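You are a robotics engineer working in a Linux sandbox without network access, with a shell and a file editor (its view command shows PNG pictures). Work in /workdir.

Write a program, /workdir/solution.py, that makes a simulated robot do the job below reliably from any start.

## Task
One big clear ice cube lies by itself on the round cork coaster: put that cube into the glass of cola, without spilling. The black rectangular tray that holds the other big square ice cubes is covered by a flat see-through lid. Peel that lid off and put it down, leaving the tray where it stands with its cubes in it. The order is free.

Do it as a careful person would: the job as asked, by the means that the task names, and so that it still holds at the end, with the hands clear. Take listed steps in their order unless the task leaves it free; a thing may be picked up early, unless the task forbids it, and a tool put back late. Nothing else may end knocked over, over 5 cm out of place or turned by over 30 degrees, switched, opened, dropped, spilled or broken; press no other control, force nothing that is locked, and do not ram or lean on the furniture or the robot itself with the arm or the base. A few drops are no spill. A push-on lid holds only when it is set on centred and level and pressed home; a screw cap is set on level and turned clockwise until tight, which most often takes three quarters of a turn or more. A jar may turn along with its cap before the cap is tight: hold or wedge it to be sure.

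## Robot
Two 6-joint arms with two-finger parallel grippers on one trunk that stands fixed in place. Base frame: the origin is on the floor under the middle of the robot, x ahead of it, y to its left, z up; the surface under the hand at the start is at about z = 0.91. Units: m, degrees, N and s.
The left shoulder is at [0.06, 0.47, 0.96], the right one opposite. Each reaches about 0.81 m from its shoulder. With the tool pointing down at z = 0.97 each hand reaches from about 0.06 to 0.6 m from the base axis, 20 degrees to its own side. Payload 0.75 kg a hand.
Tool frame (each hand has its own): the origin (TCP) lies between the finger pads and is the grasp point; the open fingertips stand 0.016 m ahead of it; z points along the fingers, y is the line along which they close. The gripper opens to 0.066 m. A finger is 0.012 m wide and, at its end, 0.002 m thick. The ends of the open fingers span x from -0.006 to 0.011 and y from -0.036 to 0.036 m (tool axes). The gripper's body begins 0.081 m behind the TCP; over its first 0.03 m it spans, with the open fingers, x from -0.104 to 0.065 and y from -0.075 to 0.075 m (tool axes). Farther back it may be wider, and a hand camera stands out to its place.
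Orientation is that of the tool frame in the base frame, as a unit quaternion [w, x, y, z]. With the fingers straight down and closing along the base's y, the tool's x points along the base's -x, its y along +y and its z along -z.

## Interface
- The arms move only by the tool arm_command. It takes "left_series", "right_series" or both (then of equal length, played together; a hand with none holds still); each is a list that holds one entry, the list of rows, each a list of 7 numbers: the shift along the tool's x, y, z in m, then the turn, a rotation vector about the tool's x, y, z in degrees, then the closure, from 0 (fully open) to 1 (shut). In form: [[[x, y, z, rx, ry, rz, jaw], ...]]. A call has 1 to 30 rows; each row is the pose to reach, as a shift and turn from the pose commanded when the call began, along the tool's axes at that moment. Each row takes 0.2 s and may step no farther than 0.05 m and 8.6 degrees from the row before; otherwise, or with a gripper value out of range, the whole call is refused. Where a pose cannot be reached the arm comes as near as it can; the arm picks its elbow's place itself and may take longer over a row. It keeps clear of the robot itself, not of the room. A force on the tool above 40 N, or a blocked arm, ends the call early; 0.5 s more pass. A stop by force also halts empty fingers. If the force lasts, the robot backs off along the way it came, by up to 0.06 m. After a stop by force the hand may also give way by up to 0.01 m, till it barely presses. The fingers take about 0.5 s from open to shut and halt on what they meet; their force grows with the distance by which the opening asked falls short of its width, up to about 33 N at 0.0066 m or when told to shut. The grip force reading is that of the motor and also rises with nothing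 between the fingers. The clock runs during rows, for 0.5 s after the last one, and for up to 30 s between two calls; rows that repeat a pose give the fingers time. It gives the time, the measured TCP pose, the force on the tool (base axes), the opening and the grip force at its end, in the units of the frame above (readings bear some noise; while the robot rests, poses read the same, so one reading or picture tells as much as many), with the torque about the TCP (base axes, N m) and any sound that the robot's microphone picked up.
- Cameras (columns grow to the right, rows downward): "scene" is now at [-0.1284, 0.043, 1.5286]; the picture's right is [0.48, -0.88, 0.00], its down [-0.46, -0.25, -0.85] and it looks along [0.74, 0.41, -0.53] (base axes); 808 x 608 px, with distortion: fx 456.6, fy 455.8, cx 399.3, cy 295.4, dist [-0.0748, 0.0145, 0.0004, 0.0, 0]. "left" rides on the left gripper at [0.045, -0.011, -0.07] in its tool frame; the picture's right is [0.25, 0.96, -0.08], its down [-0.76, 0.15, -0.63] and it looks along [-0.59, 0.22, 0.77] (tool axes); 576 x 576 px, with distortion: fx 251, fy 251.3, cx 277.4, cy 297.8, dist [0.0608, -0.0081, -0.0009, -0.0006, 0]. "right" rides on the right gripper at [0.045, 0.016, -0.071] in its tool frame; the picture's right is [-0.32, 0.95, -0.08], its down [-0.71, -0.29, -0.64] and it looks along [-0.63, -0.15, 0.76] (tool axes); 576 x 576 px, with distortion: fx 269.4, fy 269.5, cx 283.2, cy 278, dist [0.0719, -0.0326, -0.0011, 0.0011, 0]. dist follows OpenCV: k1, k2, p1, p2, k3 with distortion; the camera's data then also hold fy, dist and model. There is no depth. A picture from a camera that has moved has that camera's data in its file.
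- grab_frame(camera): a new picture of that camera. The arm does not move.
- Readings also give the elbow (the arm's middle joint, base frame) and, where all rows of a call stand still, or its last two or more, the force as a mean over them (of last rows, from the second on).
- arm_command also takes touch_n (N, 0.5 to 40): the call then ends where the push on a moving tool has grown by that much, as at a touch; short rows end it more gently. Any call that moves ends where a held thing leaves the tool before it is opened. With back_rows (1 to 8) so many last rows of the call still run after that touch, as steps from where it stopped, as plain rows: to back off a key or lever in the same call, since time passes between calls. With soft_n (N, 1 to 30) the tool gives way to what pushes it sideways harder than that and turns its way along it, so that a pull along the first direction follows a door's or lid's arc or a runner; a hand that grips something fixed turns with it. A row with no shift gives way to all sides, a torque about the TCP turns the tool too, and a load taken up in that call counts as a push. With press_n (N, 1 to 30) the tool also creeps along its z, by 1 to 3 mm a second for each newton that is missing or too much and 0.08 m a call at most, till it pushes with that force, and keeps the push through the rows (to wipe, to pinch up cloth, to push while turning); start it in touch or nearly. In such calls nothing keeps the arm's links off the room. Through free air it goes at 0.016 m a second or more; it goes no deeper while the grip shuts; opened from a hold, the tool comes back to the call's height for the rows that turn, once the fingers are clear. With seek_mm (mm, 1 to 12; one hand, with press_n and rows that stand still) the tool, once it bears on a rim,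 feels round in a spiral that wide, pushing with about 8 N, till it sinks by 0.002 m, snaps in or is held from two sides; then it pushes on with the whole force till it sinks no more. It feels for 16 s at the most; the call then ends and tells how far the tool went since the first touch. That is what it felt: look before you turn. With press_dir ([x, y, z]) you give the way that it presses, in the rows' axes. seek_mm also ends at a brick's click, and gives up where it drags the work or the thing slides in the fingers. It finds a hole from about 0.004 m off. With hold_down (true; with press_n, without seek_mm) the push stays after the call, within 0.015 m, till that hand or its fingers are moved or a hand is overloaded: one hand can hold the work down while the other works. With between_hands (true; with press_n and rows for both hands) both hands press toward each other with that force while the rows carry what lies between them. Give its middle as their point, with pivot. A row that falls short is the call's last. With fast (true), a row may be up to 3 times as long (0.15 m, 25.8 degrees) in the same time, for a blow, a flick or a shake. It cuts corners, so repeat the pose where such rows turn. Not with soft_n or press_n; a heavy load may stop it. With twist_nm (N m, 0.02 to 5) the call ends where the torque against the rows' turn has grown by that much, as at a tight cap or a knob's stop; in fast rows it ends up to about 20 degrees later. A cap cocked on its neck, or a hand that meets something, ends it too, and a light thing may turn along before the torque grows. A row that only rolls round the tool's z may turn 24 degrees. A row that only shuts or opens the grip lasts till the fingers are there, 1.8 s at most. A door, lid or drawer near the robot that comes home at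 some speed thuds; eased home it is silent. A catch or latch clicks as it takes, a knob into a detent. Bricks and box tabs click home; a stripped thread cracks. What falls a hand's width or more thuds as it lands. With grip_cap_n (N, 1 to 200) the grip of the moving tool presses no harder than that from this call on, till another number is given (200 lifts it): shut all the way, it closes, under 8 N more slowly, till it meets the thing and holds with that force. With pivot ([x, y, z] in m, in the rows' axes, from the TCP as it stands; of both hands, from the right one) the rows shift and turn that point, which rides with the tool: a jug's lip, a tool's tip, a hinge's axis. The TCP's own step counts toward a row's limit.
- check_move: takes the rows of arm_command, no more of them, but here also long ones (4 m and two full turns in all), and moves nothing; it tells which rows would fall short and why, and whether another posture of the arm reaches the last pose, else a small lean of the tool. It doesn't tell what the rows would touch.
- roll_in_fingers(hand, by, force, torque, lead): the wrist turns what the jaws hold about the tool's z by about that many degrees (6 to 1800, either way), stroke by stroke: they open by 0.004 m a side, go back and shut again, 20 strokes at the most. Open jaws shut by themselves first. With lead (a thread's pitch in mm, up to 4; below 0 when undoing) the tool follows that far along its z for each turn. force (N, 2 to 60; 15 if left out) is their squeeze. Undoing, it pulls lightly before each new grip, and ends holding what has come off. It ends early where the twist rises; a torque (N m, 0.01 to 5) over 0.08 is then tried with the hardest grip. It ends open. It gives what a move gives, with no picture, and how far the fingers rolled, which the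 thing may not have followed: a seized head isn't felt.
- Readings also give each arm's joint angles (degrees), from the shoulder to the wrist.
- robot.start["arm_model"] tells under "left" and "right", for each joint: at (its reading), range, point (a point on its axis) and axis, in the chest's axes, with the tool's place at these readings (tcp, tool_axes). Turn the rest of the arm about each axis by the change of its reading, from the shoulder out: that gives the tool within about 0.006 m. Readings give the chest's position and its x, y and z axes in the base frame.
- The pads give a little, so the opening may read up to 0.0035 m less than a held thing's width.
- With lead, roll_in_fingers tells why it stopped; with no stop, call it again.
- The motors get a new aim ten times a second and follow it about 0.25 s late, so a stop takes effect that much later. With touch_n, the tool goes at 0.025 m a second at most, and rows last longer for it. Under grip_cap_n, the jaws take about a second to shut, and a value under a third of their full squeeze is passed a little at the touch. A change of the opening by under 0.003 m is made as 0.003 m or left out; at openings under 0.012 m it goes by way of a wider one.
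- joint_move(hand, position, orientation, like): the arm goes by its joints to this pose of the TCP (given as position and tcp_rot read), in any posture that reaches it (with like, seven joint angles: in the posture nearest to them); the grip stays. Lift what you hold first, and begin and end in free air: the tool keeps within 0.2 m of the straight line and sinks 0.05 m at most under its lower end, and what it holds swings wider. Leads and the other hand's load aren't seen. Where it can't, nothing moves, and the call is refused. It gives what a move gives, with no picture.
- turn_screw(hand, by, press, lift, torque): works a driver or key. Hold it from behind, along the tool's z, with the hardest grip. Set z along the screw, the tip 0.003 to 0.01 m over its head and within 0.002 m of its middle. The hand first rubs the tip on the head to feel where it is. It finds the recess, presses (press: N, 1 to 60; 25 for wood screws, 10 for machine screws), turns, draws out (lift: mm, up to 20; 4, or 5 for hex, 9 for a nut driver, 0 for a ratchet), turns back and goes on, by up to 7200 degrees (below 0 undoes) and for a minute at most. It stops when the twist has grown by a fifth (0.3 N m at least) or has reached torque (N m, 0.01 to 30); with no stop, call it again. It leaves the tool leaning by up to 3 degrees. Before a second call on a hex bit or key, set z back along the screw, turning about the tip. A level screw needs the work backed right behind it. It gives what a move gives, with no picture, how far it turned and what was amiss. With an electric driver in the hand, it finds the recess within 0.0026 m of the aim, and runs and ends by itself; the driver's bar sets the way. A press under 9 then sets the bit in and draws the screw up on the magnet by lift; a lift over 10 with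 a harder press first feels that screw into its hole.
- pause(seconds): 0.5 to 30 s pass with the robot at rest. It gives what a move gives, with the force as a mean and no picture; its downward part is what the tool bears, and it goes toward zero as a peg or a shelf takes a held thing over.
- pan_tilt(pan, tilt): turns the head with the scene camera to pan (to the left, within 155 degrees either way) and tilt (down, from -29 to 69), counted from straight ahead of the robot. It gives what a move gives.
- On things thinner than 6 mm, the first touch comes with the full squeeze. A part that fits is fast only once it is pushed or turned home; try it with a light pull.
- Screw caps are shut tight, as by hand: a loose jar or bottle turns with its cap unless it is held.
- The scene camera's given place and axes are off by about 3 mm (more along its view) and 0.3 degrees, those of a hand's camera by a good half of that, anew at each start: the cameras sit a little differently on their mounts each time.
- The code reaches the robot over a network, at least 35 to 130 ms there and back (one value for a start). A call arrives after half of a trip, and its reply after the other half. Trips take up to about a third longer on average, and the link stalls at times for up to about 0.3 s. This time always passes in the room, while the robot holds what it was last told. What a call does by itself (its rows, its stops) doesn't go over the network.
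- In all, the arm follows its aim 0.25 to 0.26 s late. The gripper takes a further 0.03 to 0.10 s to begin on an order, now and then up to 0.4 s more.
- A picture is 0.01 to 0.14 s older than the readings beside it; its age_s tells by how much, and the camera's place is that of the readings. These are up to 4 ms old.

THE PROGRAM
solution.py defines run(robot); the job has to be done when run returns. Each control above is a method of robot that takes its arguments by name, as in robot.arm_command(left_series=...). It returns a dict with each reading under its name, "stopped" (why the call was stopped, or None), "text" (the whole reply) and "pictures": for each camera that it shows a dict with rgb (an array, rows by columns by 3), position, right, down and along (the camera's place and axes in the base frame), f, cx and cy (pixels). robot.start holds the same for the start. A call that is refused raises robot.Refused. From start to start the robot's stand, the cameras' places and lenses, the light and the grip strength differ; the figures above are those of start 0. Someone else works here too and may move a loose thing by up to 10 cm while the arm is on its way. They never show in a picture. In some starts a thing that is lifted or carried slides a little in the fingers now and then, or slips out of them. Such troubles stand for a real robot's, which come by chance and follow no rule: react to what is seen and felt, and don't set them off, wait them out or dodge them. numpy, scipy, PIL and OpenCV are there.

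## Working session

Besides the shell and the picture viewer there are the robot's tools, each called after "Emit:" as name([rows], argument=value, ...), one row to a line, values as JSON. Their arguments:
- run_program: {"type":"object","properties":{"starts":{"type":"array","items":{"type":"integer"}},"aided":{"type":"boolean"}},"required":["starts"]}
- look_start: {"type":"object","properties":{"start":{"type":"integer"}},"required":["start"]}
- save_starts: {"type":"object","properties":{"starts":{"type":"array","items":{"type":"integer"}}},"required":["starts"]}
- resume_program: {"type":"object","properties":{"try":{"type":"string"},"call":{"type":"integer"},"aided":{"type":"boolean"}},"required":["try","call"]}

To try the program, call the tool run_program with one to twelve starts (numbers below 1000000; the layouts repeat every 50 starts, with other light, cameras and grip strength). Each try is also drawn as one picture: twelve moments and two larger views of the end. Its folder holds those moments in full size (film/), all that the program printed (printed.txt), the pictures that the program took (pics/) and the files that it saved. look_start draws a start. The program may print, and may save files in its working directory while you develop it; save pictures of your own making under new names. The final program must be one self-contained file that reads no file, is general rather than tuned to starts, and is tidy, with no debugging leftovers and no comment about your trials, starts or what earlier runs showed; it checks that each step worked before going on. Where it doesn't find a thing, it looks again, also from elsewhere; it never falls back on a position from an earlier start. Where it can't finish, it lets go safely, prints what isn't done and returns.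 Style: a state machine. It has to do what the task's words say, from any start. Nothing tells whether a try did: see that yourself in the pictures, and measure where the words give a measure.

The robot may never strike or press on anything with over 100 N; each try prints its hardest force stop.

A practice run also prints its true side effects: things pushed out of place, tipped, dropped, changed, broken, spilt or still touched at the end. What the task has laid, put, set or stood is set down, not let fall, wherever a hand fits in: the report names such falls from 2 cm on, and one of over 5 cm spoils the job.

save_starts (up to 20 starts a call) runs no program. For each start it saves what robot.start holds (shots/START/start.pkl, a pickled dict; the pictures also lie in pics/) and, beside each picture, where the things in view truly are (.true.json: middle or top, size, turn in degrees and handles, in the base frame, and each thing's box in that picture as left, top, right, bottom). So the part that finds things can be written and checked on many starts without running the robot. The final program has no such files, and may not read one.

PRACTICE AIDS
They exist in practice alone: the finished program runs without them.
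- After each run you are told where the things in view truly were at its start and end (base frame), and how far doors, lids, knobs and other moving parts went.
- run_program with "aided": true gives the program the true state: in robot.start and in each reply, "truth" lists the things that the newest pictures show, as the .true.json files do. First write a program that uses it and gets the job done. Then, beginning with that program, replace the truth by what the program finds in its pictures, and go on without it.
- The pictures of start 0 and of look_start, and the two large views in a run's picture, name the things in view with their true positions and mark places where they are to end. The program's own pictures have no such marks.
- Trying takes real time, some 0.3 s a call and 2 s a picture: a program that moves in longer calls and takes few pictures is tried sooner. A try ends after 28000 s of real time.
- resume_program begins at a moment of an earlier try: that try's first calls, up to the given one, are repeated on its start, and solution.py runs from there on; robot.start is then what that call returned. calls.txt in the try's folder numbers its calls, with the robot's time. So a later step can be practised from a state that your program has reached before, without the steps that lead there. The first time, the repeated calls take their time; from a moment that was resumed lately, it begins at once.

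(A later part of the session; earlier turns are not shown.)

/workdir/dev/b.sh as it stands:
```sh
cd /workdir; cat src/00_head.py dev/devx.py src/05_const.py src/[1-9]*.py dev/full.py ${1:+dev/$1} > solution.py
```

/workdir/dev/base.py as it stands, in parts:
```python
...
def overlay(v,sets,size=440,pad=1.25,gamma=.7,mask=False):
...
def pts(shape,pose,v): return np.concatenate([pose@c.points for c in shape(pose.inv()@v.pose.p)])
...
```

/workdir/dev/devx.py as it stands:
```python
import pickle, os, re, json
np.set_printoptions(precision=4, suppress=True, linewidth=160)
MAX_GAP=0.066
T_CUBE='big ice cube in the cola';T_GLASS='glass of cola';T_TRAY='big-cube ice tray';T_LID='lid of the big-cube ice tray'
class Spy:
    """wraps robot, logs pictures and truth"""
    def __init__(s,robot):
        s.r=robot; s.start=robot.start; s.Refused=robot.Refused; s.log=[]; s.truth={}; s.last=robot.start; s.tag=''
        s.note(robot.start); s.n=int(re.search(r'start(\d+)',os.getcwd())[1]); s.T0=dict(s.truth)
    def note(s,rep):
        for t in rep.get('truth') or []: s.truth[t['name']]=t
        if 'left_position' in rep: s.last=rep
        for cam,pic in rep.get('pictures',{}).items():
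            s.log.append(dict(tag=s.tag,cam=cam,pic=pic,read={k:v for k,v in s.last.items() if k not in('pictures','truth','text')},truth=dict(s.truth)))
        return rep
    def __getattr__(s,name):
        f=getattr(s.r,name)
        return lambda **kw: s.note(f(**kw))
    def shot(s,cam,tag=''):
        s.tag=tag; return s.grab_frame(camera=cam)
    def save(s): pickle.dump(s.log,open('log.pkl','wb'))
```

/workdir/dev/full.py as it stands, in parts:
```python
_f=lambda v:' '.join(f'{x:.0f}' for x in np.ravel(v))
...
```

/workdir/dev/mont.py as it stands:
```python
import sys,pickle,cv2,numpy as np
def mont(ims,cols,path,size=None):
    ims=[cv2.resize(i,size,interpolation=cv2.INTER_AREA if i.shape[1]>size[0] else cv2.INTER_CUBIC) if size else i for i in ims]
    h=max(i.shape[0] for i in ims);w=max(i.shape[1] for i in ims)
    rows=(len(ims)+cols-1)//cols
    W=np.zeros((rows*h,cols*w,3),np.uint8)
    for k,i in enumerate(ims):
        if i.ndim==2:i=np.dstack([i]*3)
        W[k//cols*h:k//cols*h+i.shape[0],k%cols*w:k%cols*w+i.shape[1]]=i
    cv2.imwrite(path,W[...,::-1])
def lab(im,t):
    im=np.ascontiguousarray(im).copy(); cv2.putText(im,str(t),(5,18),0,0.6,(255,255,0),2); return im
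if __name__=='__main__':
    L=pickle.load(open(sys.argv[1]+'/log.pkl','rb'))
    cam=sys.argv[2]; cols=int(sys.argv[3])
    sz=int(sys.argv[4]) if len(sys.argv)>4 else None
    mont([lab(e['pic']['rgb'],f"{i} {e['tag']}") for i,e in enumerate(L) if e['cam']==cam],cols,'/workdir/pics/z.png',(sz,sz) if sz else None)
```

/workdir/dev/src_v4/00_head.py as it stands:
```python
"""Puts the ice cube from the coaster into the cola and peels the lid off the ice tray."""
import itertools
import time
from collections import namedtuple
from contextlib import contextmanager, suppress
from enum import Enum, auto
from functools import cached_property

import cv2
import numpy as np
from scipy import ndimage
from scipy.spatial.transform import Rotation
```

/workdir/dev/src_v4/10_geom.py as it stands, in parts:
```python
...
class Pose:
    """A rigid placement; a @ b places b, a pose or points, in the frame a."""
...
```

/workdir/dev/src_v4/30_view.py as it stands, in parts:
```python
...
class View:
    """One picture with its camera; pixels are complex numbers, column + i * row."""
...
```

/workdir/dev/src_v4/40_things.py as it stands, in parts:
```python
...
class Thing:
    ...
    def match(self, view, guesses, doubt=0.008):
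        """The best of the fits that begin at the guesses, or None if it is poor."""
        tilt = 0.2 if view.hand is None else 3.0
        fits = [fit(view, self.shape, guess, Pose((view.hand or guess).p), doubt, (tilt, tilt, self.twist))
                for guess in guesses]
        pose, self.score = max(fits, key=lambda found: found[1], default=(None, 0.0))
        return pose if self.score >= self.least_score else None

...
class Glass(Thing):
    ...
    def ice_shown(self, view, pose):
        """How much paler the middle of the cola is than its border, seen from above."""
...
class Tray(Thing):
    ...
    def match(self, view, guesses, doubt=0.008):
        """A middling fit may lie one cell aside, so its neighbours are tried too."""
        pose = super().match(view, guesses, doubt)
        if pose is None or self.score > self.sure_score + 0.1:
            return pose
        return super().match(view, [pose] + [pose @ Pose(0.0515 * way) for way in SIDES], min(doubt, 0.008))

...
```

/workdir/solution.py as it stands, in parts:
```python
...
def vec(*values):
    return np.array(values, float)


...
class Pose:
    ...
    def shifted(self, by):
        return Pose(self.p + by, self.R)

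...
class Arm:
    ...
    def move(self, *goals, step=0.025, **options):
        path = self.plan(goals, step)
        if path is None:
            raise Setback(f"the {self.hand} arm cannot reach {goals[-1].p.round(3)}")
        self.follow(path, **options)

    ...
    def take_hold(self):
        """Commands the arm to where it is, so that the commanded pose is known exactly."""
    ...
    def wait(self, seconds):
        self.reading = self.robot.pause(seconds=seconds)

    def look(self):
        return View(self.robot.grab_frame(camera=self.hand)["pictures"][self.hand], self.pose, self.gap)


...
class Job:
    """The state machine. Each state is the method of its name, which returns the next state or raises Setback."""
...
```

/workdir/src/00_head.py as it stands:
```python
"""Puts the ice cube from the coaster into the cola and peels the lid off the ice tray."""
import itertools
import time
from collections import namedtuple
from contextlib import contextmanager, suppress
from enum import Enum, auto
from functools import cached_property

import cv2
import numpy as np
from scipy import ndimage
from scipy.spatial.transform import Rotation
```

Emit:
run_program(starts=[38,39,40,3006,3014,3021])

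```text
start 38: the program ran to its end; ended at 246 s after 136 calls; force stops 0; side effects: none; picture: runs/083_start38/film.png
truly, at the start (base frame, m): big ice cube in the cola middle [0.371, -0.11, 0.938], turned -95.0 degrees; glass of cola middle [0.456, 0.288, 0.958], turned -83.0 degrees; big-cube ice tray middle [0.508, 0.077, 0.937], turned -2.0 degrees; lid of the big-cube ice tray middle [0.508, 0.077, 0.962], turned -2.0 degrees; lid of the spare ice tray middle [0.58, -0.446, 0.962], turned -88.0 degrees; spare ice tray middle [0.58, -0.446, 0.937], turned -88.0 degrees; coaster middle [0.371, -0.11, 0.914], turned -95.0 degrees; right unit drawer middle [0.45, -0.663, 0.781], slid to 0.0 (shut 0.0, open 0.475)
truly, at the end (base frame, m): big ice cube in the cola middle [0.457, 0.295, 0.962], turned -26.0 degrees; glass of cola middle [0.456, 0.288, 0.958], turned -83.0 degrees; big-cube ice tray middle [0.502, 0.081, 0.937], turned -1.0 degrees; lid of the big-cube ice tray middle [0.522, 0.455, 0.914], turned -3.0 degrees; lid of the spare ice tray middle [0.58, -0.446, 0.962], turned -88.0 degrees; spare ice tray middle [0.58, -0.446, 0.937], turned -88.0 degrees; window handle middle [0.513, 0.696, 1.428], turned to 0.0 degrees (shut 0.0, open 90.0); left unit drawer middle [0.486, 0.4, 0.781], slid to 0.0 (shut 0.0, open 0.475); coaster middle [0.371, -0.11, 0.914], turned -95.0 degrees
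truly, parts that move: right unit drawer slides from 0 (shut) to 475 (open) mm: 0 at the start, 0 to 0 on the way, 0 at the end; window handle turns from 0 (shut) to 90 (open) degrees: 0 at the start, 0 to 0 on the way, 0 at the end; left unit drawer slides from 0 (shut) to 475 (open) mm: 0 at the start, 0 to 0 on the way, 0 at the end; top drawer unit drawer slides from 0 (shut) to 475 (open) mm: 0 at the start, 0 to 0 on the way, 0 at the end; second drawer unit drawer slides from 0 (shut) to 475 (open) mm: 0 at the start, 0 to 0 on the way, 0 at the end; wall cupboard light button slides from 0 (shut) to 2 (open) mm: -0 at the start, -0 to -0 on the way, -0 at the end; floor of the far left cell of the big-cube ice tra slides from 0 (shut) to 30 (open) mm: -0 at the start, -0 to -0 on the way, -0 at the end

start 39: the program ran to its end; ended at 236 s after 132 calls; force stops 0; side effects: none; picture: runs/083_start39/film.png
truly, at the start (base frame, m): big ice cube in the cola middle [0.403, -0.104, 0.941], turned -73.0 degrees; glass of cola middle [0.484, 0.292, 0.961], turned -96.0 degrees; big-cube ice tray middle [0.538, 0.086, 0.941], turned -1.0 degrees; lid of the big-cube ice tray middle [0.538, 0.086, 0.965], turned -1.0 degrees; lid of the spare ice tray middle [0.616, -0.436, 0.965], turned -87.0 degrees; spare ice tray middle [0.616, -0.436, 0.941], turned -87.0 degrees; coaster middle [0.403, -0.104, 0.918], turned -73.0 degrees
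truly, at the end (base frame, m): big ice cube in the cola middle [0.48, 0.284, 0.965], turned -34.0 degrees; glass of cola middle [0.484, 0.292, 0.961], turned -96.0 degrees; big-cube ice tray middle [0.546, 0.084, 0.941], turned -3.0 degrees; lid of the spare ice tray middle [0.616, -0.436, 0.965], turned -87.0 degrees; spare ice tray middle [0.616, -0.436, 0.941], turned -87.0 degrees; left unit drawer middle [0.513, 0.409, 0.785], slid to 0.0 (shut 0.0, open 0.475)
truly, parts that move: left unit drawer slides from 0 (shut) to 475 (open) mm: 0 at the start, 0 to 0 on the way, 0 at the end; top drawer unit drawer slides from 0 (shut) to 475 (open) mm: 0 at the start, 0 to 0 on the way, 0 at the end; second drawer unit drawer slides from 0 (shut) to 475 (open) mm: 0 at the start, 0 to 0 on the way, 0 at the end; ice bucket handle turns from 93 (shut) to -93 (open) degrees: 93 at the start, 93 to 93 on the way, 93 at the end; floor of the far left cell of the big-cube ice tra slides from 0 (shut) to 30 (open) mm: -0 at the start, -0 to -0 on the way, -0 at the end; window handle turns from 0 (shut) to 90 (open) degrees: 0 at the start, 0 to 0 on the way, 0 at the end

start 40: the program ran to its end; ended at 235 s after 131 calls; force stops 0; side effects: none; picture: runs/083_start40/film.png
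truly, at the start (base frame, m): big ice cube in the cola middle [0.398, -0.122, 0.931], turned -102.0 degrees; glass of cola middle [0.479, 0.304, 0.951], turned -89.0 degrees; big-cube ice tray middle [0.525, 0.069, 0.93], turned -2.0 degrees; lid of the spare ice tray middle [0.601, -0.453, 0.955], turned -88.0 degrees; lid of the big-cube ice tray middle [0.525, 0.069, 0.955], turned -2.0 degrees; spare ice tray middle [0.601, -0.453, 0.93], turned -88.0 degrees; coaster middle [0.398, -0.122, 0.907], turned -102.0 degrees
truly, at the end (base frame, m): big ice cube in the cola middle [0.479, 0.298, 0.955], turned -102.0 degrees; glass of cola middle [0.479, 0.304, 0.951], turned -89.0 degrees; big-cube ice tray middle [0.523, 0.065, 0.93], turned -4.0 degrees; lid of the big-cube ice tray middle [0.507, 0.473, 0.907], turned 4.0 degrees; lid of the spare ice tray middle [0.601, -0.453, 0.955], turned -88.0 degrees; spare ice tray middle [0.601, -0.453, 0.93], turned -88.0 degrees; coaster middle [0.398, -0.122, 0.907], turned -102.0 degrees
truly, parts that move: top drawer unit drawer slides from 0 (shut) to 475 (open) mm: 0 at the start, 0 to 0 on the way, 0 at the end; second drawer unit drawer slides from 0 (shut) to 475 (open) mm: 0 at the start, 0 to 0 on the way, 0 at the end; left unit drawer slides from 0 (shut) to 475 (open) mm: 0 at the start, 0 to 0 on the way, 0 at the end; floor of the far left cell of the big-cube ice tra slides from 0 (shut) to 30 (open) mm: -0 at the start, -0 to -0 on the way, -0 at the end; window handle turns from 0 (shut) to 90 (open) degrees: 0 at the start, 0 to 0 on the way, 0 at the end

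start 3006: the program ran to its end; ended at 251 s after 136 calls; force stops 0; side effects: none; picture: runs/083_start3006/film.png
truly, at the start (base frame, m): big ice cube in the cola middle [0.458, 0.067, 0.943], turned -116.0 degrees; glass of cola middle [0.574, 0.495, 0.962], turned -104.0 degrees; big-cube ice tray middle [0.606, 0.257, 0.942], turned -7.0 degrees; kitchen scale tare button middle [0.547, -0.628, 0.935], slid to -0.0 (shut 0.0, open 0.002); lid of the big-cube ice tray middle [0.606, 0.257, 0.967], turned -7.0 degrees; coaster middle [0.458, 0.067, 0.919], turned -116.0 degrees; right unit drawer middle [0.488, -0.477, 0.786], slid to 0.0 (shut 0.0, open 0.475); kitchen scale middle [0.639, -0.583, 0.925], turned -97.0 degrees; lid of the spare ice tray middle [0.635, -0.27, 0.967], turned -93.0 degrees; spare ice tray middle [0.635, -0.27, 0.942], turned -93.0 degrees
truly, at the end (base frame, m): big ice cube in the cola middle [0.57, 0.492, 0.967], turned -108.0 degrees; glass of cola middle [0.574, 0.495, 0.962], turned -104.0 degrees; big-cube ice tray middle [0.598, 0.257, 0.942], turned -7.0 degrees; kitchen scale tare button middle [0.547, -0.628, 0.935], slid to -0.0 (shut 0.0, open 0.002); floor of the far left cell of the big-cube ice tra middle [0.55, 0.288, 0.918], slid to -0.0 (shut 0.0, open 0.03); big ice cube middle [0.543, 0.237, 0.942], turned -7.0 degrees; right unit drawer middle [0.488, -0.477, 0.786], slid to 0.0 (shut 0.0, open 0.475); big ice cube middle [0.6, 0.282, 0.942], turned -7.0 degrees; kitchen scale middle [0.639, -0.583, 0.925], turned -97.0 degrees
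truly, parts that move: kitchen scale tare button slides from 0 (shut) to 2 (open) mm: -0 at the start, -0 to -0 on the way, -0 at the end; right unit drawer slides from 0 (shut) to 475 (open) mm: 0 at the start, 0 to 0 on the way, 0 at the end; top drawer unit drawer slides from 0 (shut) to 475 (open) mm: 0 at the start, 0 to 0 on the way, 0 at the end; second drawer unit drawer slides from 0 (shut) to 475 (open) mm: 0 at the start, 0 to 0 on the way, 0 at the end; left unit drawer slides from 0 (shut) to 475 (open) mm: 0 at the start, 0 to 0 on the way, 0 at the end; window handle turns from 0 (shut) to 90 (open) degrees: 0 at the start, 0 to 0 on the way, 0 at the end; ice bucket handle turns from 93 (shut) to -93 (open) degrees: 93 at the start, 93 to 93 on the way, 93 at the end; floor of the far left cell of the big-cube ice tra slides from 0 (shut) to 30 (open) mm: -0 at the start, -0 to -0 on the way, -0 at the end

start 3014: the program ran to its end; ended at 264 s after 142 calls; force stops 0; side effects: none; picture: runs/083_start3014/film.png
truly, at the start (base frame, m): big ice cube in the cola middle [0.448, 0.052, 0.927], turned -80.0 degrees; glass of cola middle [0.528, 0.46, 0.947], turned -82.0 degrees; big-cube ice tray middle [0.574, 0.231, 0.926], turned -4.0 degrees; lid of the big-cube ice tray middle [0.574, 0.231, 0.951], turned -4.0 degrees; coaster middle [0.448, 0.052, 0.904], turned -80.0 degrees; kitchen scale tare button middle [0.561, -0.655, 0.92], slid to -0.0 (shut 0.0, open 0.002); lid of the spare ice tray middle [0.631, -0.294, 0.951], turned -90.0 degrees; right unit drawer middle [0.494, -0.508, 0.77], slid to 0.0 (shut 0.0, open 0.475); spare ice tray middle [0.631, -0.294, 0.926], turned -90.0 degrees; kitchen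 scale middle [0.651, -0.606, 0.91], turned -94.0 degrees
truly, at the end (base frame, m): glass of cola middle [0.528, 0.46, 0.947], turned -82.0 degrees; big-cube ice tray middle [0.572, 0.238, 0.926], turned -1.0 degrees; floor of the far left cell of the big-cube ice tra middle [0.521, 0.265, 0.902], slid to -0.0 (shut 0.0, open 0.03); kitchen scale tare button middle [0.561, -0.655, 0.92], slid to -0.0 (shut 0.0, open 0.002); big ice cube middle [0.52, 0.214, 0.926], turned -1.0 degrees; big ice cube middle [0.573, 0.264, 0.926], turned -1.0 degrees; lid of the spare ice tray middle [0.631, -0.294, 0.951], turned -90.0 degrees; right unit drawer middle [0.494, -0.508, 0.77], slid to 0.0 (shut 0.0, open 0.475); lid of the big-cube ice tray middle [0.616, 0.619, 0.903], turned -10.0 degrees
truly, parts that move: kitchen scale tare button slides from 0 (shut) to 2 (open) mm: -0 at the start, -0 to -0 on the way, -0 at the end; right unit drawer slides from 0 (shut) to 475 (open) mm: 0 at the start, 0 to 0 on the way, 0 at the end; top drawer unit drawer slides from 0 (shut) to 475 (open) mm: 0 at the start, 0 to 0 on the way, 0 at the end; second drawer unit drawer slides from 0 (shut) to 475 (open) mm: 0 at the start, 0 to 0 on the way, 0 at the end; left unit drawer slides from 0 (shut) to 475 (open) mm: 0 at the start, 0 to 0 on the way, 0 at the end; window handle turns from 0 (shut) to 90 (open) degrees: 0 at the start, 0 to 0 on the way, 0 at the end; ice bucket handle turns from 93 (shut) to -93 (open) degrees: 93 at the start, 93 to 93 on the way, 93 at the end; floor of the far left cell of the big-cube ice tra slides from 0 (shut) to 30 (open) mm: -0 at the start, -0 to -0 on the way, -0 at the end

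start 3021: the program ran to its end; ended at 251 s after 137 calls; force stops 0; side effects: none; picture: runs/083_start3021/film.png
truly, at the start (base frame, m): big ice cube in the cola middle [0.411, -0.084, 0.942], turned -104.0 degrees; glass of cola middle [0.485, 0.32, 0.962], turned -75.0 degrees; big-cube ice tray middle [0.515, 0.118, 0.941], turned 1.0 degrees; lid of the big-cube ice tray middle [0.515, 0.118, 0.966], turned 1.0 degrees; lid of the spare ice tray middle [0.614, -0.4, 0.966], turned -85.0 degrees; spare ice tray middle [0.614, -0.4, 0.941], turned -85.0 degrees; coaster middle [0.411, -0.084, 0.919], turned -104.0 degrees; right unit drawer middle [0.496, -0.624, 0.785], slid to 0.0 (shut 0.0, open 0.475)
truly, at the end (base frame, m): big ice cube in the cola middle [0.481, 0.315, 0.966], turned -104.0 degrees; glass of cola middle [0.485, 0.32, 0.962], turned -75.0 degrees; big-cube ice tray middle [0.508, 0.119, 0.941], turned 1.0 degrees; lid of the big-cube ice tray middle [0.518, 0.505, 0.919], turned 4.0 degrees; lid of the spare ice tray middle [0.614, -0.4, 0.966], turned -85.0 degrees; spare ice tray middle [0.614, -0.4, 0.941], turned -85.0 degrees; left unit drawer middle [0.476, 0.44, 0.785], slid to 0.0 (shut 0.0, open 0.475); floor of the far left cell of the big-cube ice tra middle [0.456, 0.144, 0.917], slid to -0.0 (shut 0.0, open 0.03)
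truly, parts that move: right unit drawer slides from 0 (shut) to 475 (open) mm: 0 at the start, 0 to 0 on the way, 0 at the end; left unit drawer slides from 0 (shut) to 475 (open) mm: 0 at the start, 0 to 0 on the way, 0 at the end; top drawer unit drawer slides from 0 (shut) to 475 (open) mm: 0 at the start, 0 to 0 on the way, 0 at the end; second drawer unit drawer slides from 0 (shut) to 475 (open) mm: 0 at the start, 0 to 0 on the way, 0 at the end; floor of the far left cell of the big-cube ice tra slides from 0 (shut) to 30 (open) mm: -0 at the start, -0 to -0 on the way, -0 at the end; window handle turns from 0 (shut) to 90 (open) degrees: 0 at the start, 0 to 0 on the way, 0 at the end
```

Emit:
run_program(starts=[3101,3116,3119,3123,3131,3136])

```text
start 3101: the program ran to its end; ended at 265 s after 141 calls; force stops 0; side effects: none; picture: runs/084_start3101/film.png
truly, at the start (base frame, m): big ice cube in the cola middle [0.433, 0.095, 0.931], turned -89.0 degrees; glass of cola middle [0.446, 0.54, 0.951], turned -75.0 degrees; big-cube ice tray middle [0.53, 0.319, 0.931], turned 6.0 degrees; lid of the big-cube ice tray middle [0.53, 0.319, 0.955], turned 6.0 degrees; kitchen scale tare button middle [0.66, -0.557, 0.924], slid to -0.0 (shut 0.0, open 0.002)
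truly, at the end (base frame, m): glass of cola middle [0.445, 0.54, 0.951], turned -75.0 degrees; big-cube ice tray middle [0.522, 0.326, 0.931], turned 8.0 degrees; floor of the far left cell of the big-cube ice tra middle [0.467, 0.344, 0.907], slid to -0.0 (shut 0.0, open 0.03); big ice cube middle [0.473, 0.294, 0.931], turned 8.0 degrees; big ice cube middle [0.518, 0.351, 0.931], turned 8.0 degrees; big ice cube middle [0.524, 0.3, 0.931], turned 8.0 degrees; big ice cube middle [0.568, 0.358, 0.931], turned 8.0 degrees; lid of the big-cube ice tray middle [0.456, 0.719, 0.908], turned 5.0 degrees; big ice cube middle [0.575, 0.307, 0.931], turned 7.0 degrees
truly, parts that move: kitchen scale tare button slides from 0 (shut) to 2 (open) mm: -0 at the start, -0 to -0 on the way, -0 at the end; top drawer unit drawer slides from 0 (shut) to 475 (open) mm: 0 at the start, 0 to 0 on the way, 0 at the end; second drawer unit drawer slides from 0 (shut) to 475 (open) mm: 0 at the start, 0 to 0 on the way, 0 at the end; left unit drawer slides from 0 (shut) to 475 (open) mm: 0 at the start, 0 to 0 on the way, 0 at the end; window handle turns from 0 (shut) to 90 (open) degrees: 0 at the start, 0 to 0 on the way, 0 at the end; ice bucket handle turns from 93 (shut) to -93 (open) degrees: 93 at the start, 93 to 93 on the way, 93 at the end; floor of the far left cell of the big-cube ice tra slides from 0 (shut) to 30 (open) mm: -0 at the start, -0 to -0 on the way, -0 at the end

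start 3116: the program ran to its end; ended at 251 s after 138 calls; force stops 0; side effects: none; picture: runs/084_start3116/film.png
truly, at the start (base frame, m): big ice cube in the cola middle [0.509, 0.412, 0.943], turned -33.0 degrees; glass of cola middle [0.281, 0.795, 0.963], turned -49.0 degrees; big-cube ice tray middle [0.467, 0.649, 0.942], turned 38.0 degrees; coaster middle [0.509, 0.412, 0.919], turned -33.0 degrees; lid of the big-cube ice tray middle [0.467, 0.649, 0.967], turned 38.0 degrees
truly, at the end (base frame, m): glass of cola middle [0.28, 0.794, 0.963], turned -48.0 degrees; big-cube ice tray middle [0.46, 0.647, 0.942], turned 40.0 degrees; big ice cube middle [0.437, 0.595, 0.942], turned 40.0 degrees; floor of the far left cell of the big-cube ice tra middle [0.404, 0.634, 0.918], slid to -0.0 (shut 0.0, open 0.03); big ice cube middle [0.477, 0.628, 0.942], turned 40.0 degrees; big ice cube middle [0.444, 0.667, 0.942], turned 40.0 degrees; coaster middle [0.509, 0.412, 0.919], turned -33.0 degrees; big ice cube middle [0.516, 0.661, 0.942], turned 40.0 degrees; big ice cube middle [0.483, 0.7, 0.942], turned 40.0 degrees
truly, parts that move: top drawer unit drawer slides from 0 (shut) to 475 (open) mm: 0 at the start, 0 to 0 on the way, 0 at the end; second drawer unit drawer slides from 0 (shut) to 475 (open) mm: 0 at the start, 0 to 0 on the way, 0 at the end; left unit drawer slides from 0 (shut) to 475 (open) mm: 0 at the start, 0 to 0 on the way, 0 at the end; ice bucket handle turns from 93 (shut) to -93 (open) degrees: 93 at the start, 93 to 93 on the way, 93 at the end; window handle turns from 0 (shut) to 90 (open) degrees: 0 at the start, 0 to 0 on the way, 0 at the end; floor of the far left cell of the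 big-cube ice tra slides from 0 (shut) to 30 (open) mm: -0 at the start, -0 to -0 on the way, -0 at the end

start 3119: the program ran to its end; ended at 255 s after 139 calls; force stops 0; side effects: none; picture: runs/084_start3119/film.png
truly, at the start (base frame, m): big ice cube in the cola middle [0.538, -0.059, 0.938], turned -88.0 degrees; glass of cola middle [0.543, 0.367, 0.958], turned -87.0 degrees; big-cube ice tray middle [0.632, 0.146, 0.937], turned 6.0 degrees; lid of the big-cube ice tray middle [0.632, 0.146, 0.962], turned 6.0 degrees
truly, at the end (base frame, m): glass of cola middle [0.542, 0.366, 0.958], turned -87.0 degrees; big-cube ice tray middle [0.623, 0.149, 0.937], turned 7.0 degrees; lid of the big-cube ice tray middle [0.574, 0.545, 0.914], turned 7.0 degrees
truly, parts that move: top drawer unit drawer slides from 0 (shut) to 475 (open) mm: 0 at the start, 0 to 0 on the way, 0 at the end; second drawer unit drawer slides from 0 (shut) to 475 (open) mm: 0 at the start, 0 to 0 on the way, 0 at the end; left unit drawer slides from 0 (shut) to 475 (open) mm: 0 at the start, 0 to 0 on the way, 0 at the end; window handle turns from 0 (shut) to 90 (open) degrees: 0 at the start, 0 to 0 on the way, 0 at the end; floor of the far left cell of the big-cube ice tra slides from 0 (shut) to 30 (open) mm: -0 at the start, -0 to -0 on the way, -0 at the end

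start 3123: the program ran to its end; ended at 268 s after 142 calls; force stops 0; side effects: none; picture: runs/084_start3123/film.png
truly, at the start (base frame, m): big ice cube in the cola middle [0.411, -0.034, 0.929], turned -97.0 degrees; glass of cola middle [0.444, 0.373, 0.949], turned -84.0 degrees; big-cube ice tray middle [0.516, 0.159, 0.928], turned 3.0 degrees; lid of the big-cube ice tray middle [0.516, 0.159, 0.953], turned 3.0 degrees; coaster middle [0.411, -0.034, 0.905], turned -97.0 degrees; lid of the spare ice tray middle [0.634, -0.356, 0.953], turned -83.0 degrees; spare ice tray middle [0.634, -0.356, 0.928], turned -83.0 degrees
truly, at the end (base frame, m): big ice cube in the cola middle [0.441, 0.366, 0.953], turned -21.0 degrees; glass of cola middle [0.444, 0.373, 0.949], turned -84.0 degrees; big-cube ice tray middle [0.507, 0.159, 0.928], turned 3.0 degrees; lid of the big-cube ice tray middle [0.486, 0.57, 0.905], turned 13.0 degrees; floor of the far left cell of the big-cube ice tra middle [0.454, 0.181, 0.904], slid to -0.0 (shut 0.0, open 0.03); lid of the spare ice tray middle [0.634, -0.356, 0.953], turned -83.0 degrees; big ice cube middle [0.507, 0.184, 0.928], turned 3.0 degrees; left unit drawer middle [0.466, 0.478, 0.772], slid to 0.0 (shut 0.0, open 0.475); spare ice tray middle [0.634, -0.356, 0.928], turned -83.0 degrees; window handle middle [0.466, 0.776, 1.419], turned to 0.0 degrees (shut 0.0, open 90.0); big ice cube middle [0.457, 0.13, 0.928], turned 3.0 degrees
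truly, parts that move: left unit drawer slides from 0 (shut) to 475 (open) mm: 0 at the start, 0 to 0 on the way, 0 at the end; window handle turns from 0 (shut) to 90 (open) degrees: 0 at the start, 0 to 0 on the way, 0 at the end; top drawer unit drawer slides from 0 (shut) to 475 (open) mm: 0 at the start, 0 to 0 on the way, 0 at the end; second drawer unit drawer slides from 0 (shut) to 475 (open) mm: 0 at the start, 0 to 0 on the way, 0 at the end; floor of the far left cell of the big-cube ice tra slides from 0 (shut) to 30 (open) mm: -0 at the start, -0 to -0 on the way, -0 at the end

start 3131: the program ran to its end; ended at 630 s after 304 calls; force stops 0; side effects: none; picture: runs/084_start3131/film.png
truly, at the start (base frame, m): big ice cube in the cola middle [0.422, -0.115, 0.93], turned -95.0 degrees; glass of cola middle [0.542, 0.33, 0.949], turned -80.0 degrees; big-cube ice tray middle [0.56, 0.082, 0.929], turned -6.0 degrees; lid of the spare ice tray middle [0.593, -0.444, 0.954], turned -92.0 degrees; spare ice tray middle [0.593, -0.444, 0.929], turned -92.0 degrees; lid of the big-cube ice tray middle [0.56, 0.082, 0.954], turned -6.0 degrees; coaster middle [0.422, -0.115, 0.906], turned -95.0 degrees; right unit drawer middle [0.447, -0.652, 0.773], slid to 0.0 (shut 0.0, open 0.475)
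truly, at the end (base frame, m): glass of cola middle [0.542, 0.33, 0.949], turned -80.0 degrees; big-cube ice tray middle [0.559, 0.084, 0.929], turned -6.0 degrees; lid of the spare ice tray middle [0.593, -0.444, 0.954], turned -92.0 degrees; spare ice tray middle [0.593, -0.444, 0.929], turned -92.0 degrees; lid of the big-cube ice tray middle [0.591, 0.506, 0.906], turned 3.0 degrees
truly, parts that move: right unit drawer slides from 0 (shut) to 475 (open) mm: 0 at the start, 0 to 0 on the way, 0 at the end; top drawer unit drawer slides from 0 (shut) to 475 (open) mm: 0 at the start, 0 to 0 on the way, 0 at the end; second drawer unit drawer slides from 0 (shut) to 475 (open) mm: 0 at the start, 0 to 0 on the way, 0 at the end; left unit drawer slides from 0 (shut) to 475 (open) mm: 0 at the start, 0 to 0 on the way, 0 at the end; ice bucket handle turns from 93 (shut) to -93 (open) degrees: 93 at the start, 93 to 93 on the way, 93 at the end; window handle turns from 0 (shut) to 90 (open) degrees: 0 at the start, 0 to 0 on the way, 0 at the end; floor of the far left cell of the big-cube ice tra slides from 0 (shut) to 30 (open) mm: -0 at the start, -0 to -0 on the way, -0 at the end
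SEEK_CUBE: the ice cube is nowhere to be seen
SEEK_CUBE: the ice cube is nowhere to be seen
SEEK_CUBE: the ice cube is nowhere to be seen
SEEK_CUBE: the ice cube is nowhere to be seen
SEEK_CUBE: the ice cube is nowhere to be seen
SEEK_CUBE: the ice cube is nowhere to be seen
Not done: the ice cube is not in the cola.

start 3136: the program ran to its end; ended at 222 s after 132 calls; force stops 0; side effects: none; picture: runs/084_start3136/film.png
truly, at the start (base frame, m): big ice cube in the cola middle [0.381, -0.13, 0.946], turned -108.0 degrees; glass of cola middle [0.464, 0.284, 0.965], turned -85.0 degrees; big-cube ice tray middle [0.505, 0.082, 0.945], turned 1.0 degrees; lid of the big-cube ice tray middle [0.505, 0.082, 0.97], turned 1.0 degrees; lid of the spare ice tray middle [0.605, -0.436, 0.97], turned -85.0 degrees; spare ice tray middle [0.605, -0.436, 0.945], turned -85.0 degrees; coaster middle [0.381, -0.13, 0.922], turned -108.0 degrees
truly, at the end (base frame, m): glass of cola middle [0.463, 0.284, 0.965], turned -84.0 degrees; big-cube ice tray middle [0.503, 0.089, 0.945], turned 4.0 degrees; lid of the spare ice tray middle [0.605, -0.436, 0.97], turned -85.0 degrees; spare ice tray middle [0.605, -0.436, 0.945], turned -85.0 degrees; window handle middle [0.476, 0.7, 1.436], turned to 0.0 degrees (shut 0.0, open 90.0); left unit drawer middle [0.466, 0.403, 0.789], slid to 0.0 (shut 0.0, open 0.475); lid of the big-cube ice tray middle [0.615, 0.377, 0.922], turned -36.0 degrees; coaster middle [0.381, -0.13, 0.922], turned -108.0 degrees
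truly, parts that move: window handle turns from 0 (shut) to 90 (open) degrees: 0 at the start, 0 to 0 on the way, 0 at the end; left unit drawer slides from 0 (shut) to 475 (open) mm: 0 at the start, 0 to 0 on the way, 0 at the end; top drawer unit drawer slides from 0 (shut) to 475 (open) mm: 0 at the start, 0 to 0 on the way, 0 at the end; second drawer unit drawer slides from 0 (shut) to 475 (open) mm: 0 at the start, 0 to 0 on the way, 0 at the end; ice bucket handle turns from 93 (shut) to -93 (open) degrees: 93 at the start, 93 to 93 on the way, 93 at the end; floor of the far left cell of the big-cube ice tra slides from 0 (shut) to 30 (open) mm: -0 at the start, -0 to -0 on the way, -0 at the end
```

View /workdir/runs/084_start3131/film.png

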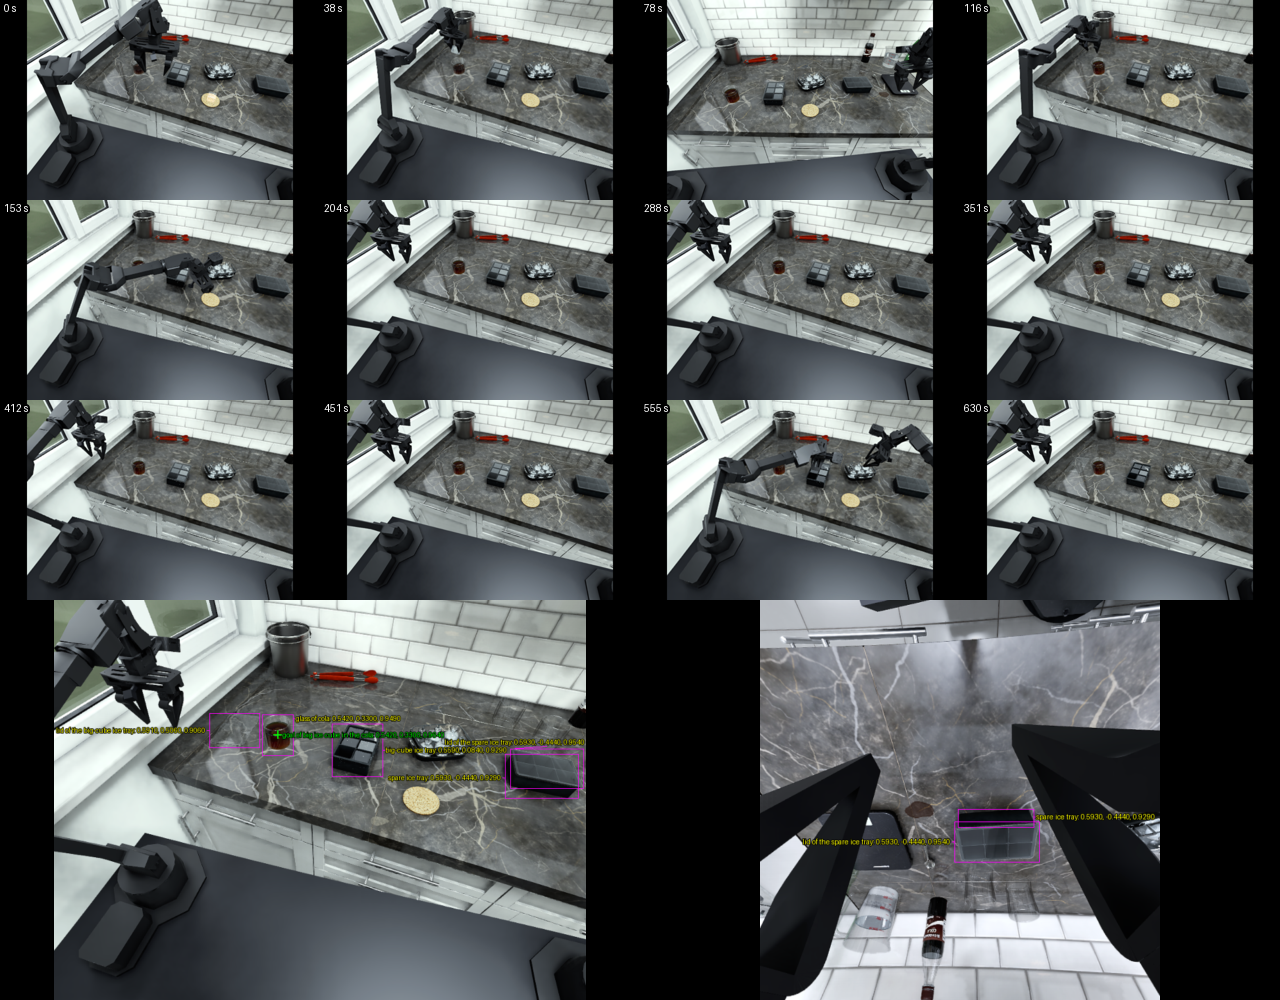

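```bash
cd /workdir; head -66 runs/084_start3131/calls.txt | awk '{printf "%s:%s:%s ", $1,$2,substr($4,1,4)}'; python3 - <<'E'
import glob,cv2,numpy as np
F=sorted(glob.glob('/workdir/runs/084_start3131/pics/*_left.png')); print([f.split('/')[-1][:3] for f in F[:32]])
E
```

```text
1:0.8:join 2:1.7:join 3:3.5:arm_ 4:8.7:arm_ 5:8.8:grab 6:17.5:arm_ 7:17.6:grab 8:19.7:arm_ 9:19.8:grab 10:24.7:arm_ 11:24.8:grab 12:27.5:arm_ 13:31.0:arm_ 14:32.6:arm_ 15:38.3:arm_ 16:38.4:grab 17:40.6:arm_ 18:40.7:grab 19:44.2:arm_ 20:45.1:arm_ 21:47.6:arm_ 22:48.5:join 23:49.7:arm_ 24:50.5:arm_ 25:51.4:arm_ 26:52.2:arm_ 27:53.0:arm_ 28:54.7:paus 29:54.8:grab 30:54.9:grab 31:55.0:grab 32:55.5:grab 33:55.7:grab 34:55.8:grab 35:61.7:arm_ 36:61.8:grab 37:62.0:grab 38:62.1:grab 39:62.6:grab 40:62.7:grab 41:62.9:grab 42:64.6:arm_ 43:66.8:arm_ 44:68.9:arm_ 45:69.0:grab 46:73.9:arm_ 47:74.0:grab 48:76.5:grab 49:78.2:pan_ 50:78.4:grab 51:79.7:pan_ 52:86.3:arm_ 53:86.7:grab 54:88.7:arm_ 55:88.9:grab 56:91.5:arm_ 57:91.6:grab 58:96.1:arm_ 59:96.3:grab 60:101.3:arm_ 61:103.4:arm_ 62:103.5:grab 63:109.7:arm_ 64:109.9:grab 65:116.1:arm_ 66:116.2:grab ['000', '009', '011', '014', '021', '023', '036', '038', '039', '040', '041', '042', '045', '046', '047', '048', '049', '050', '055', '059', '065', '067', '070', '072', '079', '082', '085', '088', '096', '102', '104', '106']
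```

```bash
cd /workdir && cat runs/084_start3131/pics/055_left.json | head -c 900; echo; cat > dev/ver.py <<'E'
# montage of the glass check (last left picture before the second head view) and the tray check of each try
import sys,glob,cv2,numpy as np
rows=[]
D=[d for p in sys.argv[1].split(',') for d in sorted(glob.glob(f'/workdir/runs/{p}*'))]
for d in D:
    F=sorted(glob.glob(d+'/pics/*.png')); N=[f.split('/')[-1] for f in F]
    i=next(i for i in range(len(F)) if all('left' in n for n in N[i:i+12]))
    j=next(j for j in range(i,len(F)) if 'left' not in N[j])
    ims=[]
    for f,crop in ((F[j-1],(130,450,110,430)),([f for f in F if 'left' in f][-1],(0,330,40,370))):
        im=cv2.imread(f)[crop[0]:crop[1],crop[2]:crop[3]]; im=cv2.resize((255*(im/255)**.75).astype(np.uint8),(220,220),interpolation=cv2.INTER_AREA)
        cv2.putText(im,d.split('start')[1]+':'+f.split('/')[-1][:3],(3,14),0,.5,(0,255,255),1); ims.append(im)
    rows.append(np.hstack(ims))
while len(rows)%3: rows.append(rows[0]*0)
cv2.imwrite('/workdir/pics/z.png',np.vstack([np.hstack(rows[k:k+3]) for k in range(0,len(rows),3)]))
E
python3 dev/ver.py 083,084 && echo done
```

```text
{"position": [0.4927, 0.3311, 1.1164], "right": [-0.0191, 0.9992, -0.0353], "down": [0.7862, 0.0369, 0.6169], "along": [0.6176, -0.016, -0.7863], "f": 288.2, "cx": 292.9, "cy": 273.9, "fy": 287.5, "dist": [0.1, -0.0276, -0.0002, -0.0007, 0], "model": "radial", "age_s": 0.027}
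done
```

View /workdir/pics/z.png

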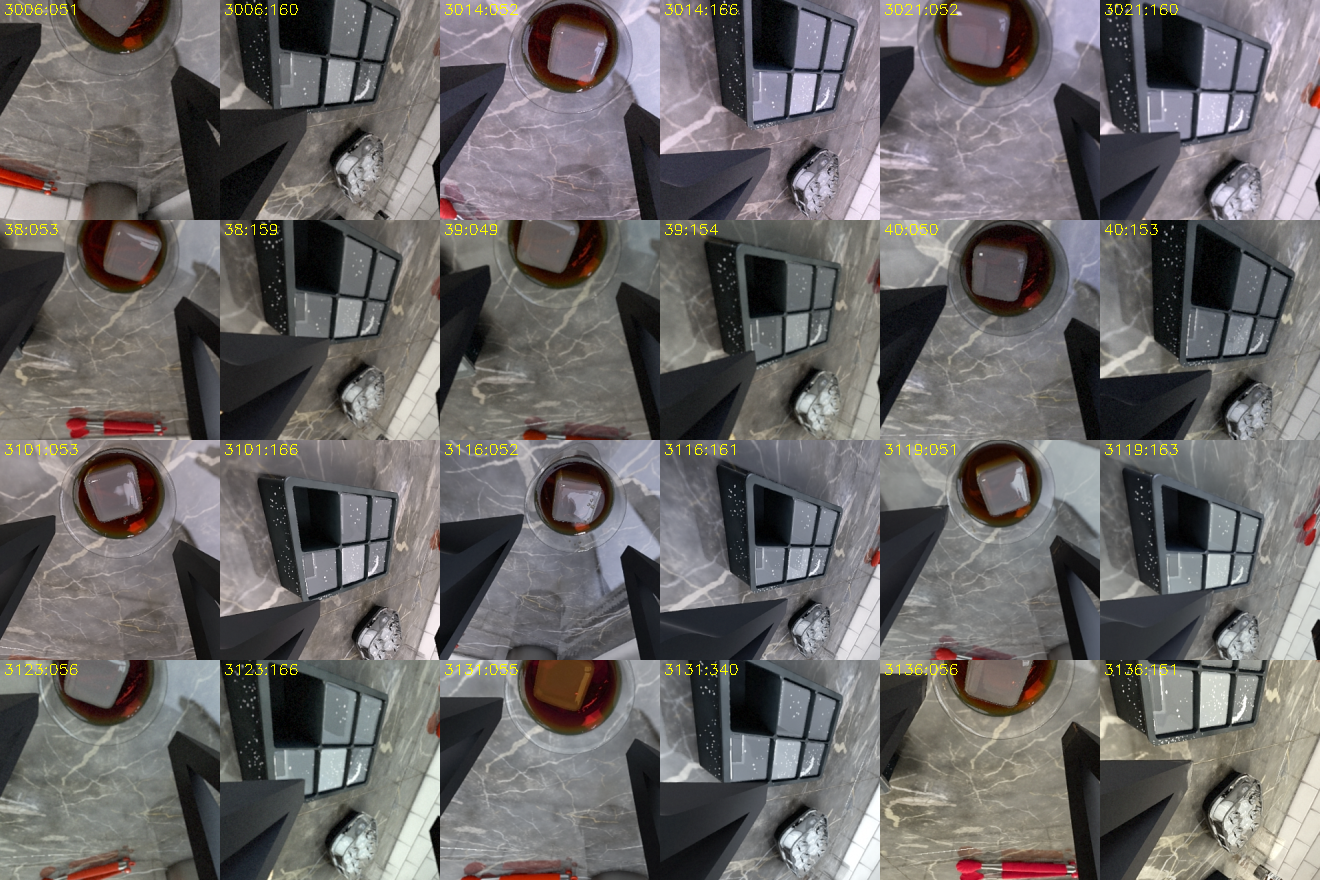

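```bash
cd /workdir && python3 - <<'E'
exec(open('dev/base.py').read())
d='runs/084_start3131/pics/'; ims=[]
for f in sorted(glob.glob(d+'*_left.png')):
    j=json.load(open(f[:-3]+'json')); p=np.array(j['position'])
    if int(f.split('/')[-1][:3])<55 or np.linalg.norm(p[:2]-[.5,.33])>.09: continue
    j['rgb']=cv2.imread(f)[...,::-1]; v=View(j); g=Glass(); g.least_score=0; v.hand=v.pose; o=[]
    for lv in (-.04,-.02):
        g.level=lv; P=g.match(v,[Pose([.542,.33,.995])],.012); o.append(f'{g.score:.2f} ice {g.ice_shown(v,P):.2f}')
    print(f[-12:],p,o)
    if len(ims)<5: ims.append(overlay(v,[(pts(g.shape,P,v),None)],200))
cv2.imwrite(Z,np.hstack(ims)[...,::-1])
E
grep -h "check_glass  ice" runs/*/say.txt | awk '{print $4}' | sort -n | awk '{a[NR]=$1} END{for(i=1;i<=NR;i++) if(a[i]<1.9) printf "%s ",a[i]; print "of",NR}'
```

```text
055_left.png [0.4927 0.3311 1.1164] ['0.56 ice 0.35', '0.69 ice 0.35']
082_left.png [0.5407 0.3823 1.0864] ['0.30 ice 2.33', '0.33 ice 2.37']
114_left.png [0.5324 0.3839 1.0879] ['0.38 ice 2.29', '0.39 ice 2.42']
144_left.png [0.542  0.3821 1.0936] ['0.22 ice 2.42', '0.39 ice 2.41']
172_left.png [0.5317 0.3836 1.0857] ['0.38 ice 2.35', '0.40 ice 2.41']
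204_left.png [0.5309 0.3802 1.086 ] ['0.40 ice 2.39', '0.43 ice 2.43']
237_left.png [0.5362 0.3821 1.0866] ['0.36 ice 2.33', '0.38 ice 2.42']
242_left.png [0.5056 0.3161 1.0914] ['0.51 ice 0.20', '0.67 ice 0.20']
-0.12 -0.11 -0.11 -0.11 -0.10 -0.09 -0.08 0.00 0.02 0.03 0.03 0.20 1.79 1.88 of 143
```

View /workdir/pics/z.png

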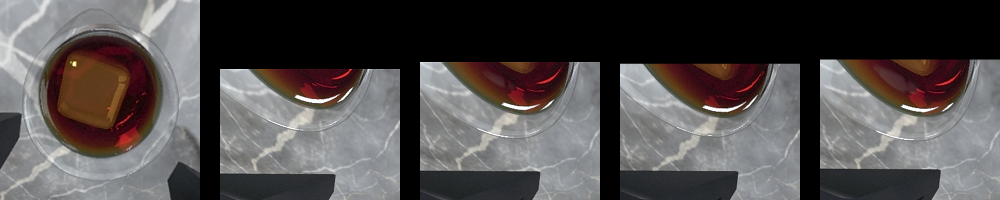

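```bash
cd /workdir && cp solution.py dev/final_v4.py && cat > dev/x15.py <<'E'
def run(robot):
    r=Spy(robot); job=Job(r); a=job.arm; a.take_hold(); g=job.bench.glass; home=a.aim
    def show(tag):
        r.truth.pop(T_CUBE,None); v=a.look(); G=r.truth[T_GLASS]; c=r.truth.get(T_CUBE)
        P=g.match(v,[Pose(vec(*G['centre'][:2],G['foot_top_z'][1]))],.012)
        print(tag,c and (_f((vec(*c['centre'])-vec(*G['centre'][:2],G['foot_top_z'][1]))*1000),c['tilt']),P and round(g.ice_shown(v,P),2))
    show('now'); a.wait(10); show('later')
    for d in ([.04,0,0],[0,.03,0],[0,-.03,0],[-.02,0,0]):
        a.move(home.shifted(vec(*d))); show(d)
    r.save()
E
sh dev/b.sh x15.py
```

```text
(no output)
```

Emit:
resume_program(try="084_start3131", call=45, aided=true)

```text
start 3131: the program ran to its end; ended at 89 s after 12 calls; force stops 0; side effects: none; picture: runs/085_start3131/film.png
truly, at the start (base frame, m): big ice cube in the cola middle [0.422, -0.115, 0.93], turned -95.0 degrees; glass of cola middle [0.542, 0.33, 0.949], turned -80.0 degrees; big-cube ice tray middle [0.56, 0.082, 0.929], turned -6.0 degrees; lid of the spare ice tray middle [0.593, -0.444, 0.954], turned -92.0 degrees; spare ice tray middle [0.593, -0.444, 0.929], turned -92.0 degrees; lid of the big-cube ice tray middle [0.56, 0.082, 0.954], turned -6.0 degrees; coaster middle [0.422, -0.115, 0.906], turned -95.0 degrees; right unit drawer middle [0.447, -0.652, 0.773], slid to 0.0 (shut 0.0, open 0.475)
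truly, at the end (base frame, m): glass of cola middle [0.542, 0.33, 0.949], turned -80.0 degrees; big-cube ice tray middle [0.56, 0.082, 0.929], turned -6.0 degrees; lid of the big-cube ice tray middle [0.56, 0.082, 0.954], turned -6.0 degrees; left unit drawer middle [0.562, 0.406, 0.773], slid to 0.0 (shut 0.0, open 0.475); lid of the spare ice tray middle [0.593, -0.444, 0.954], turned -92.0 degrees; spare ice tray middle [0.593, -0.444, 0.929], turned -92.0 degrees
truly, parts that move: right unit drawer slides from 0 (shut) to 475 (open) mm: 0 at the start, 0 to 0 on the way, 0 at the end; top drawer unit drawer slides from 0 (shut) to 475 (open) mm: 0 at the start, 0 to 0 on the way, 0 at the end; second drawer unit drawer slides from 0 (shut) to 475 (open) mm: 0 at the start, 0 to 0 on the way, 0 at the end; left unit drawer slides from 0 (shut) to 475 (open) mm: 0 at the start, 0 to 0 on the way, 0 at the end; ice bucket handle turns from 93 (shut) to -93 (open) degrees: 93 at the start, 93 to 93 on the way, 93 at the end
now ('-2 -6 -56', 91) 0.36
later ('-2 -6 -56', 91) 0.33
[0.04, 0, 0] ('-2 -6 -56', 91) 0.34
[0, 0.03, 0] ('-2 -6 -56', 91) 0.36
[0, -0.03, 0] ('-2 -6 -56', 91) 0.05
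[-0.02, 0, 0] ('-2 -6 -56', 91) 0.09
```

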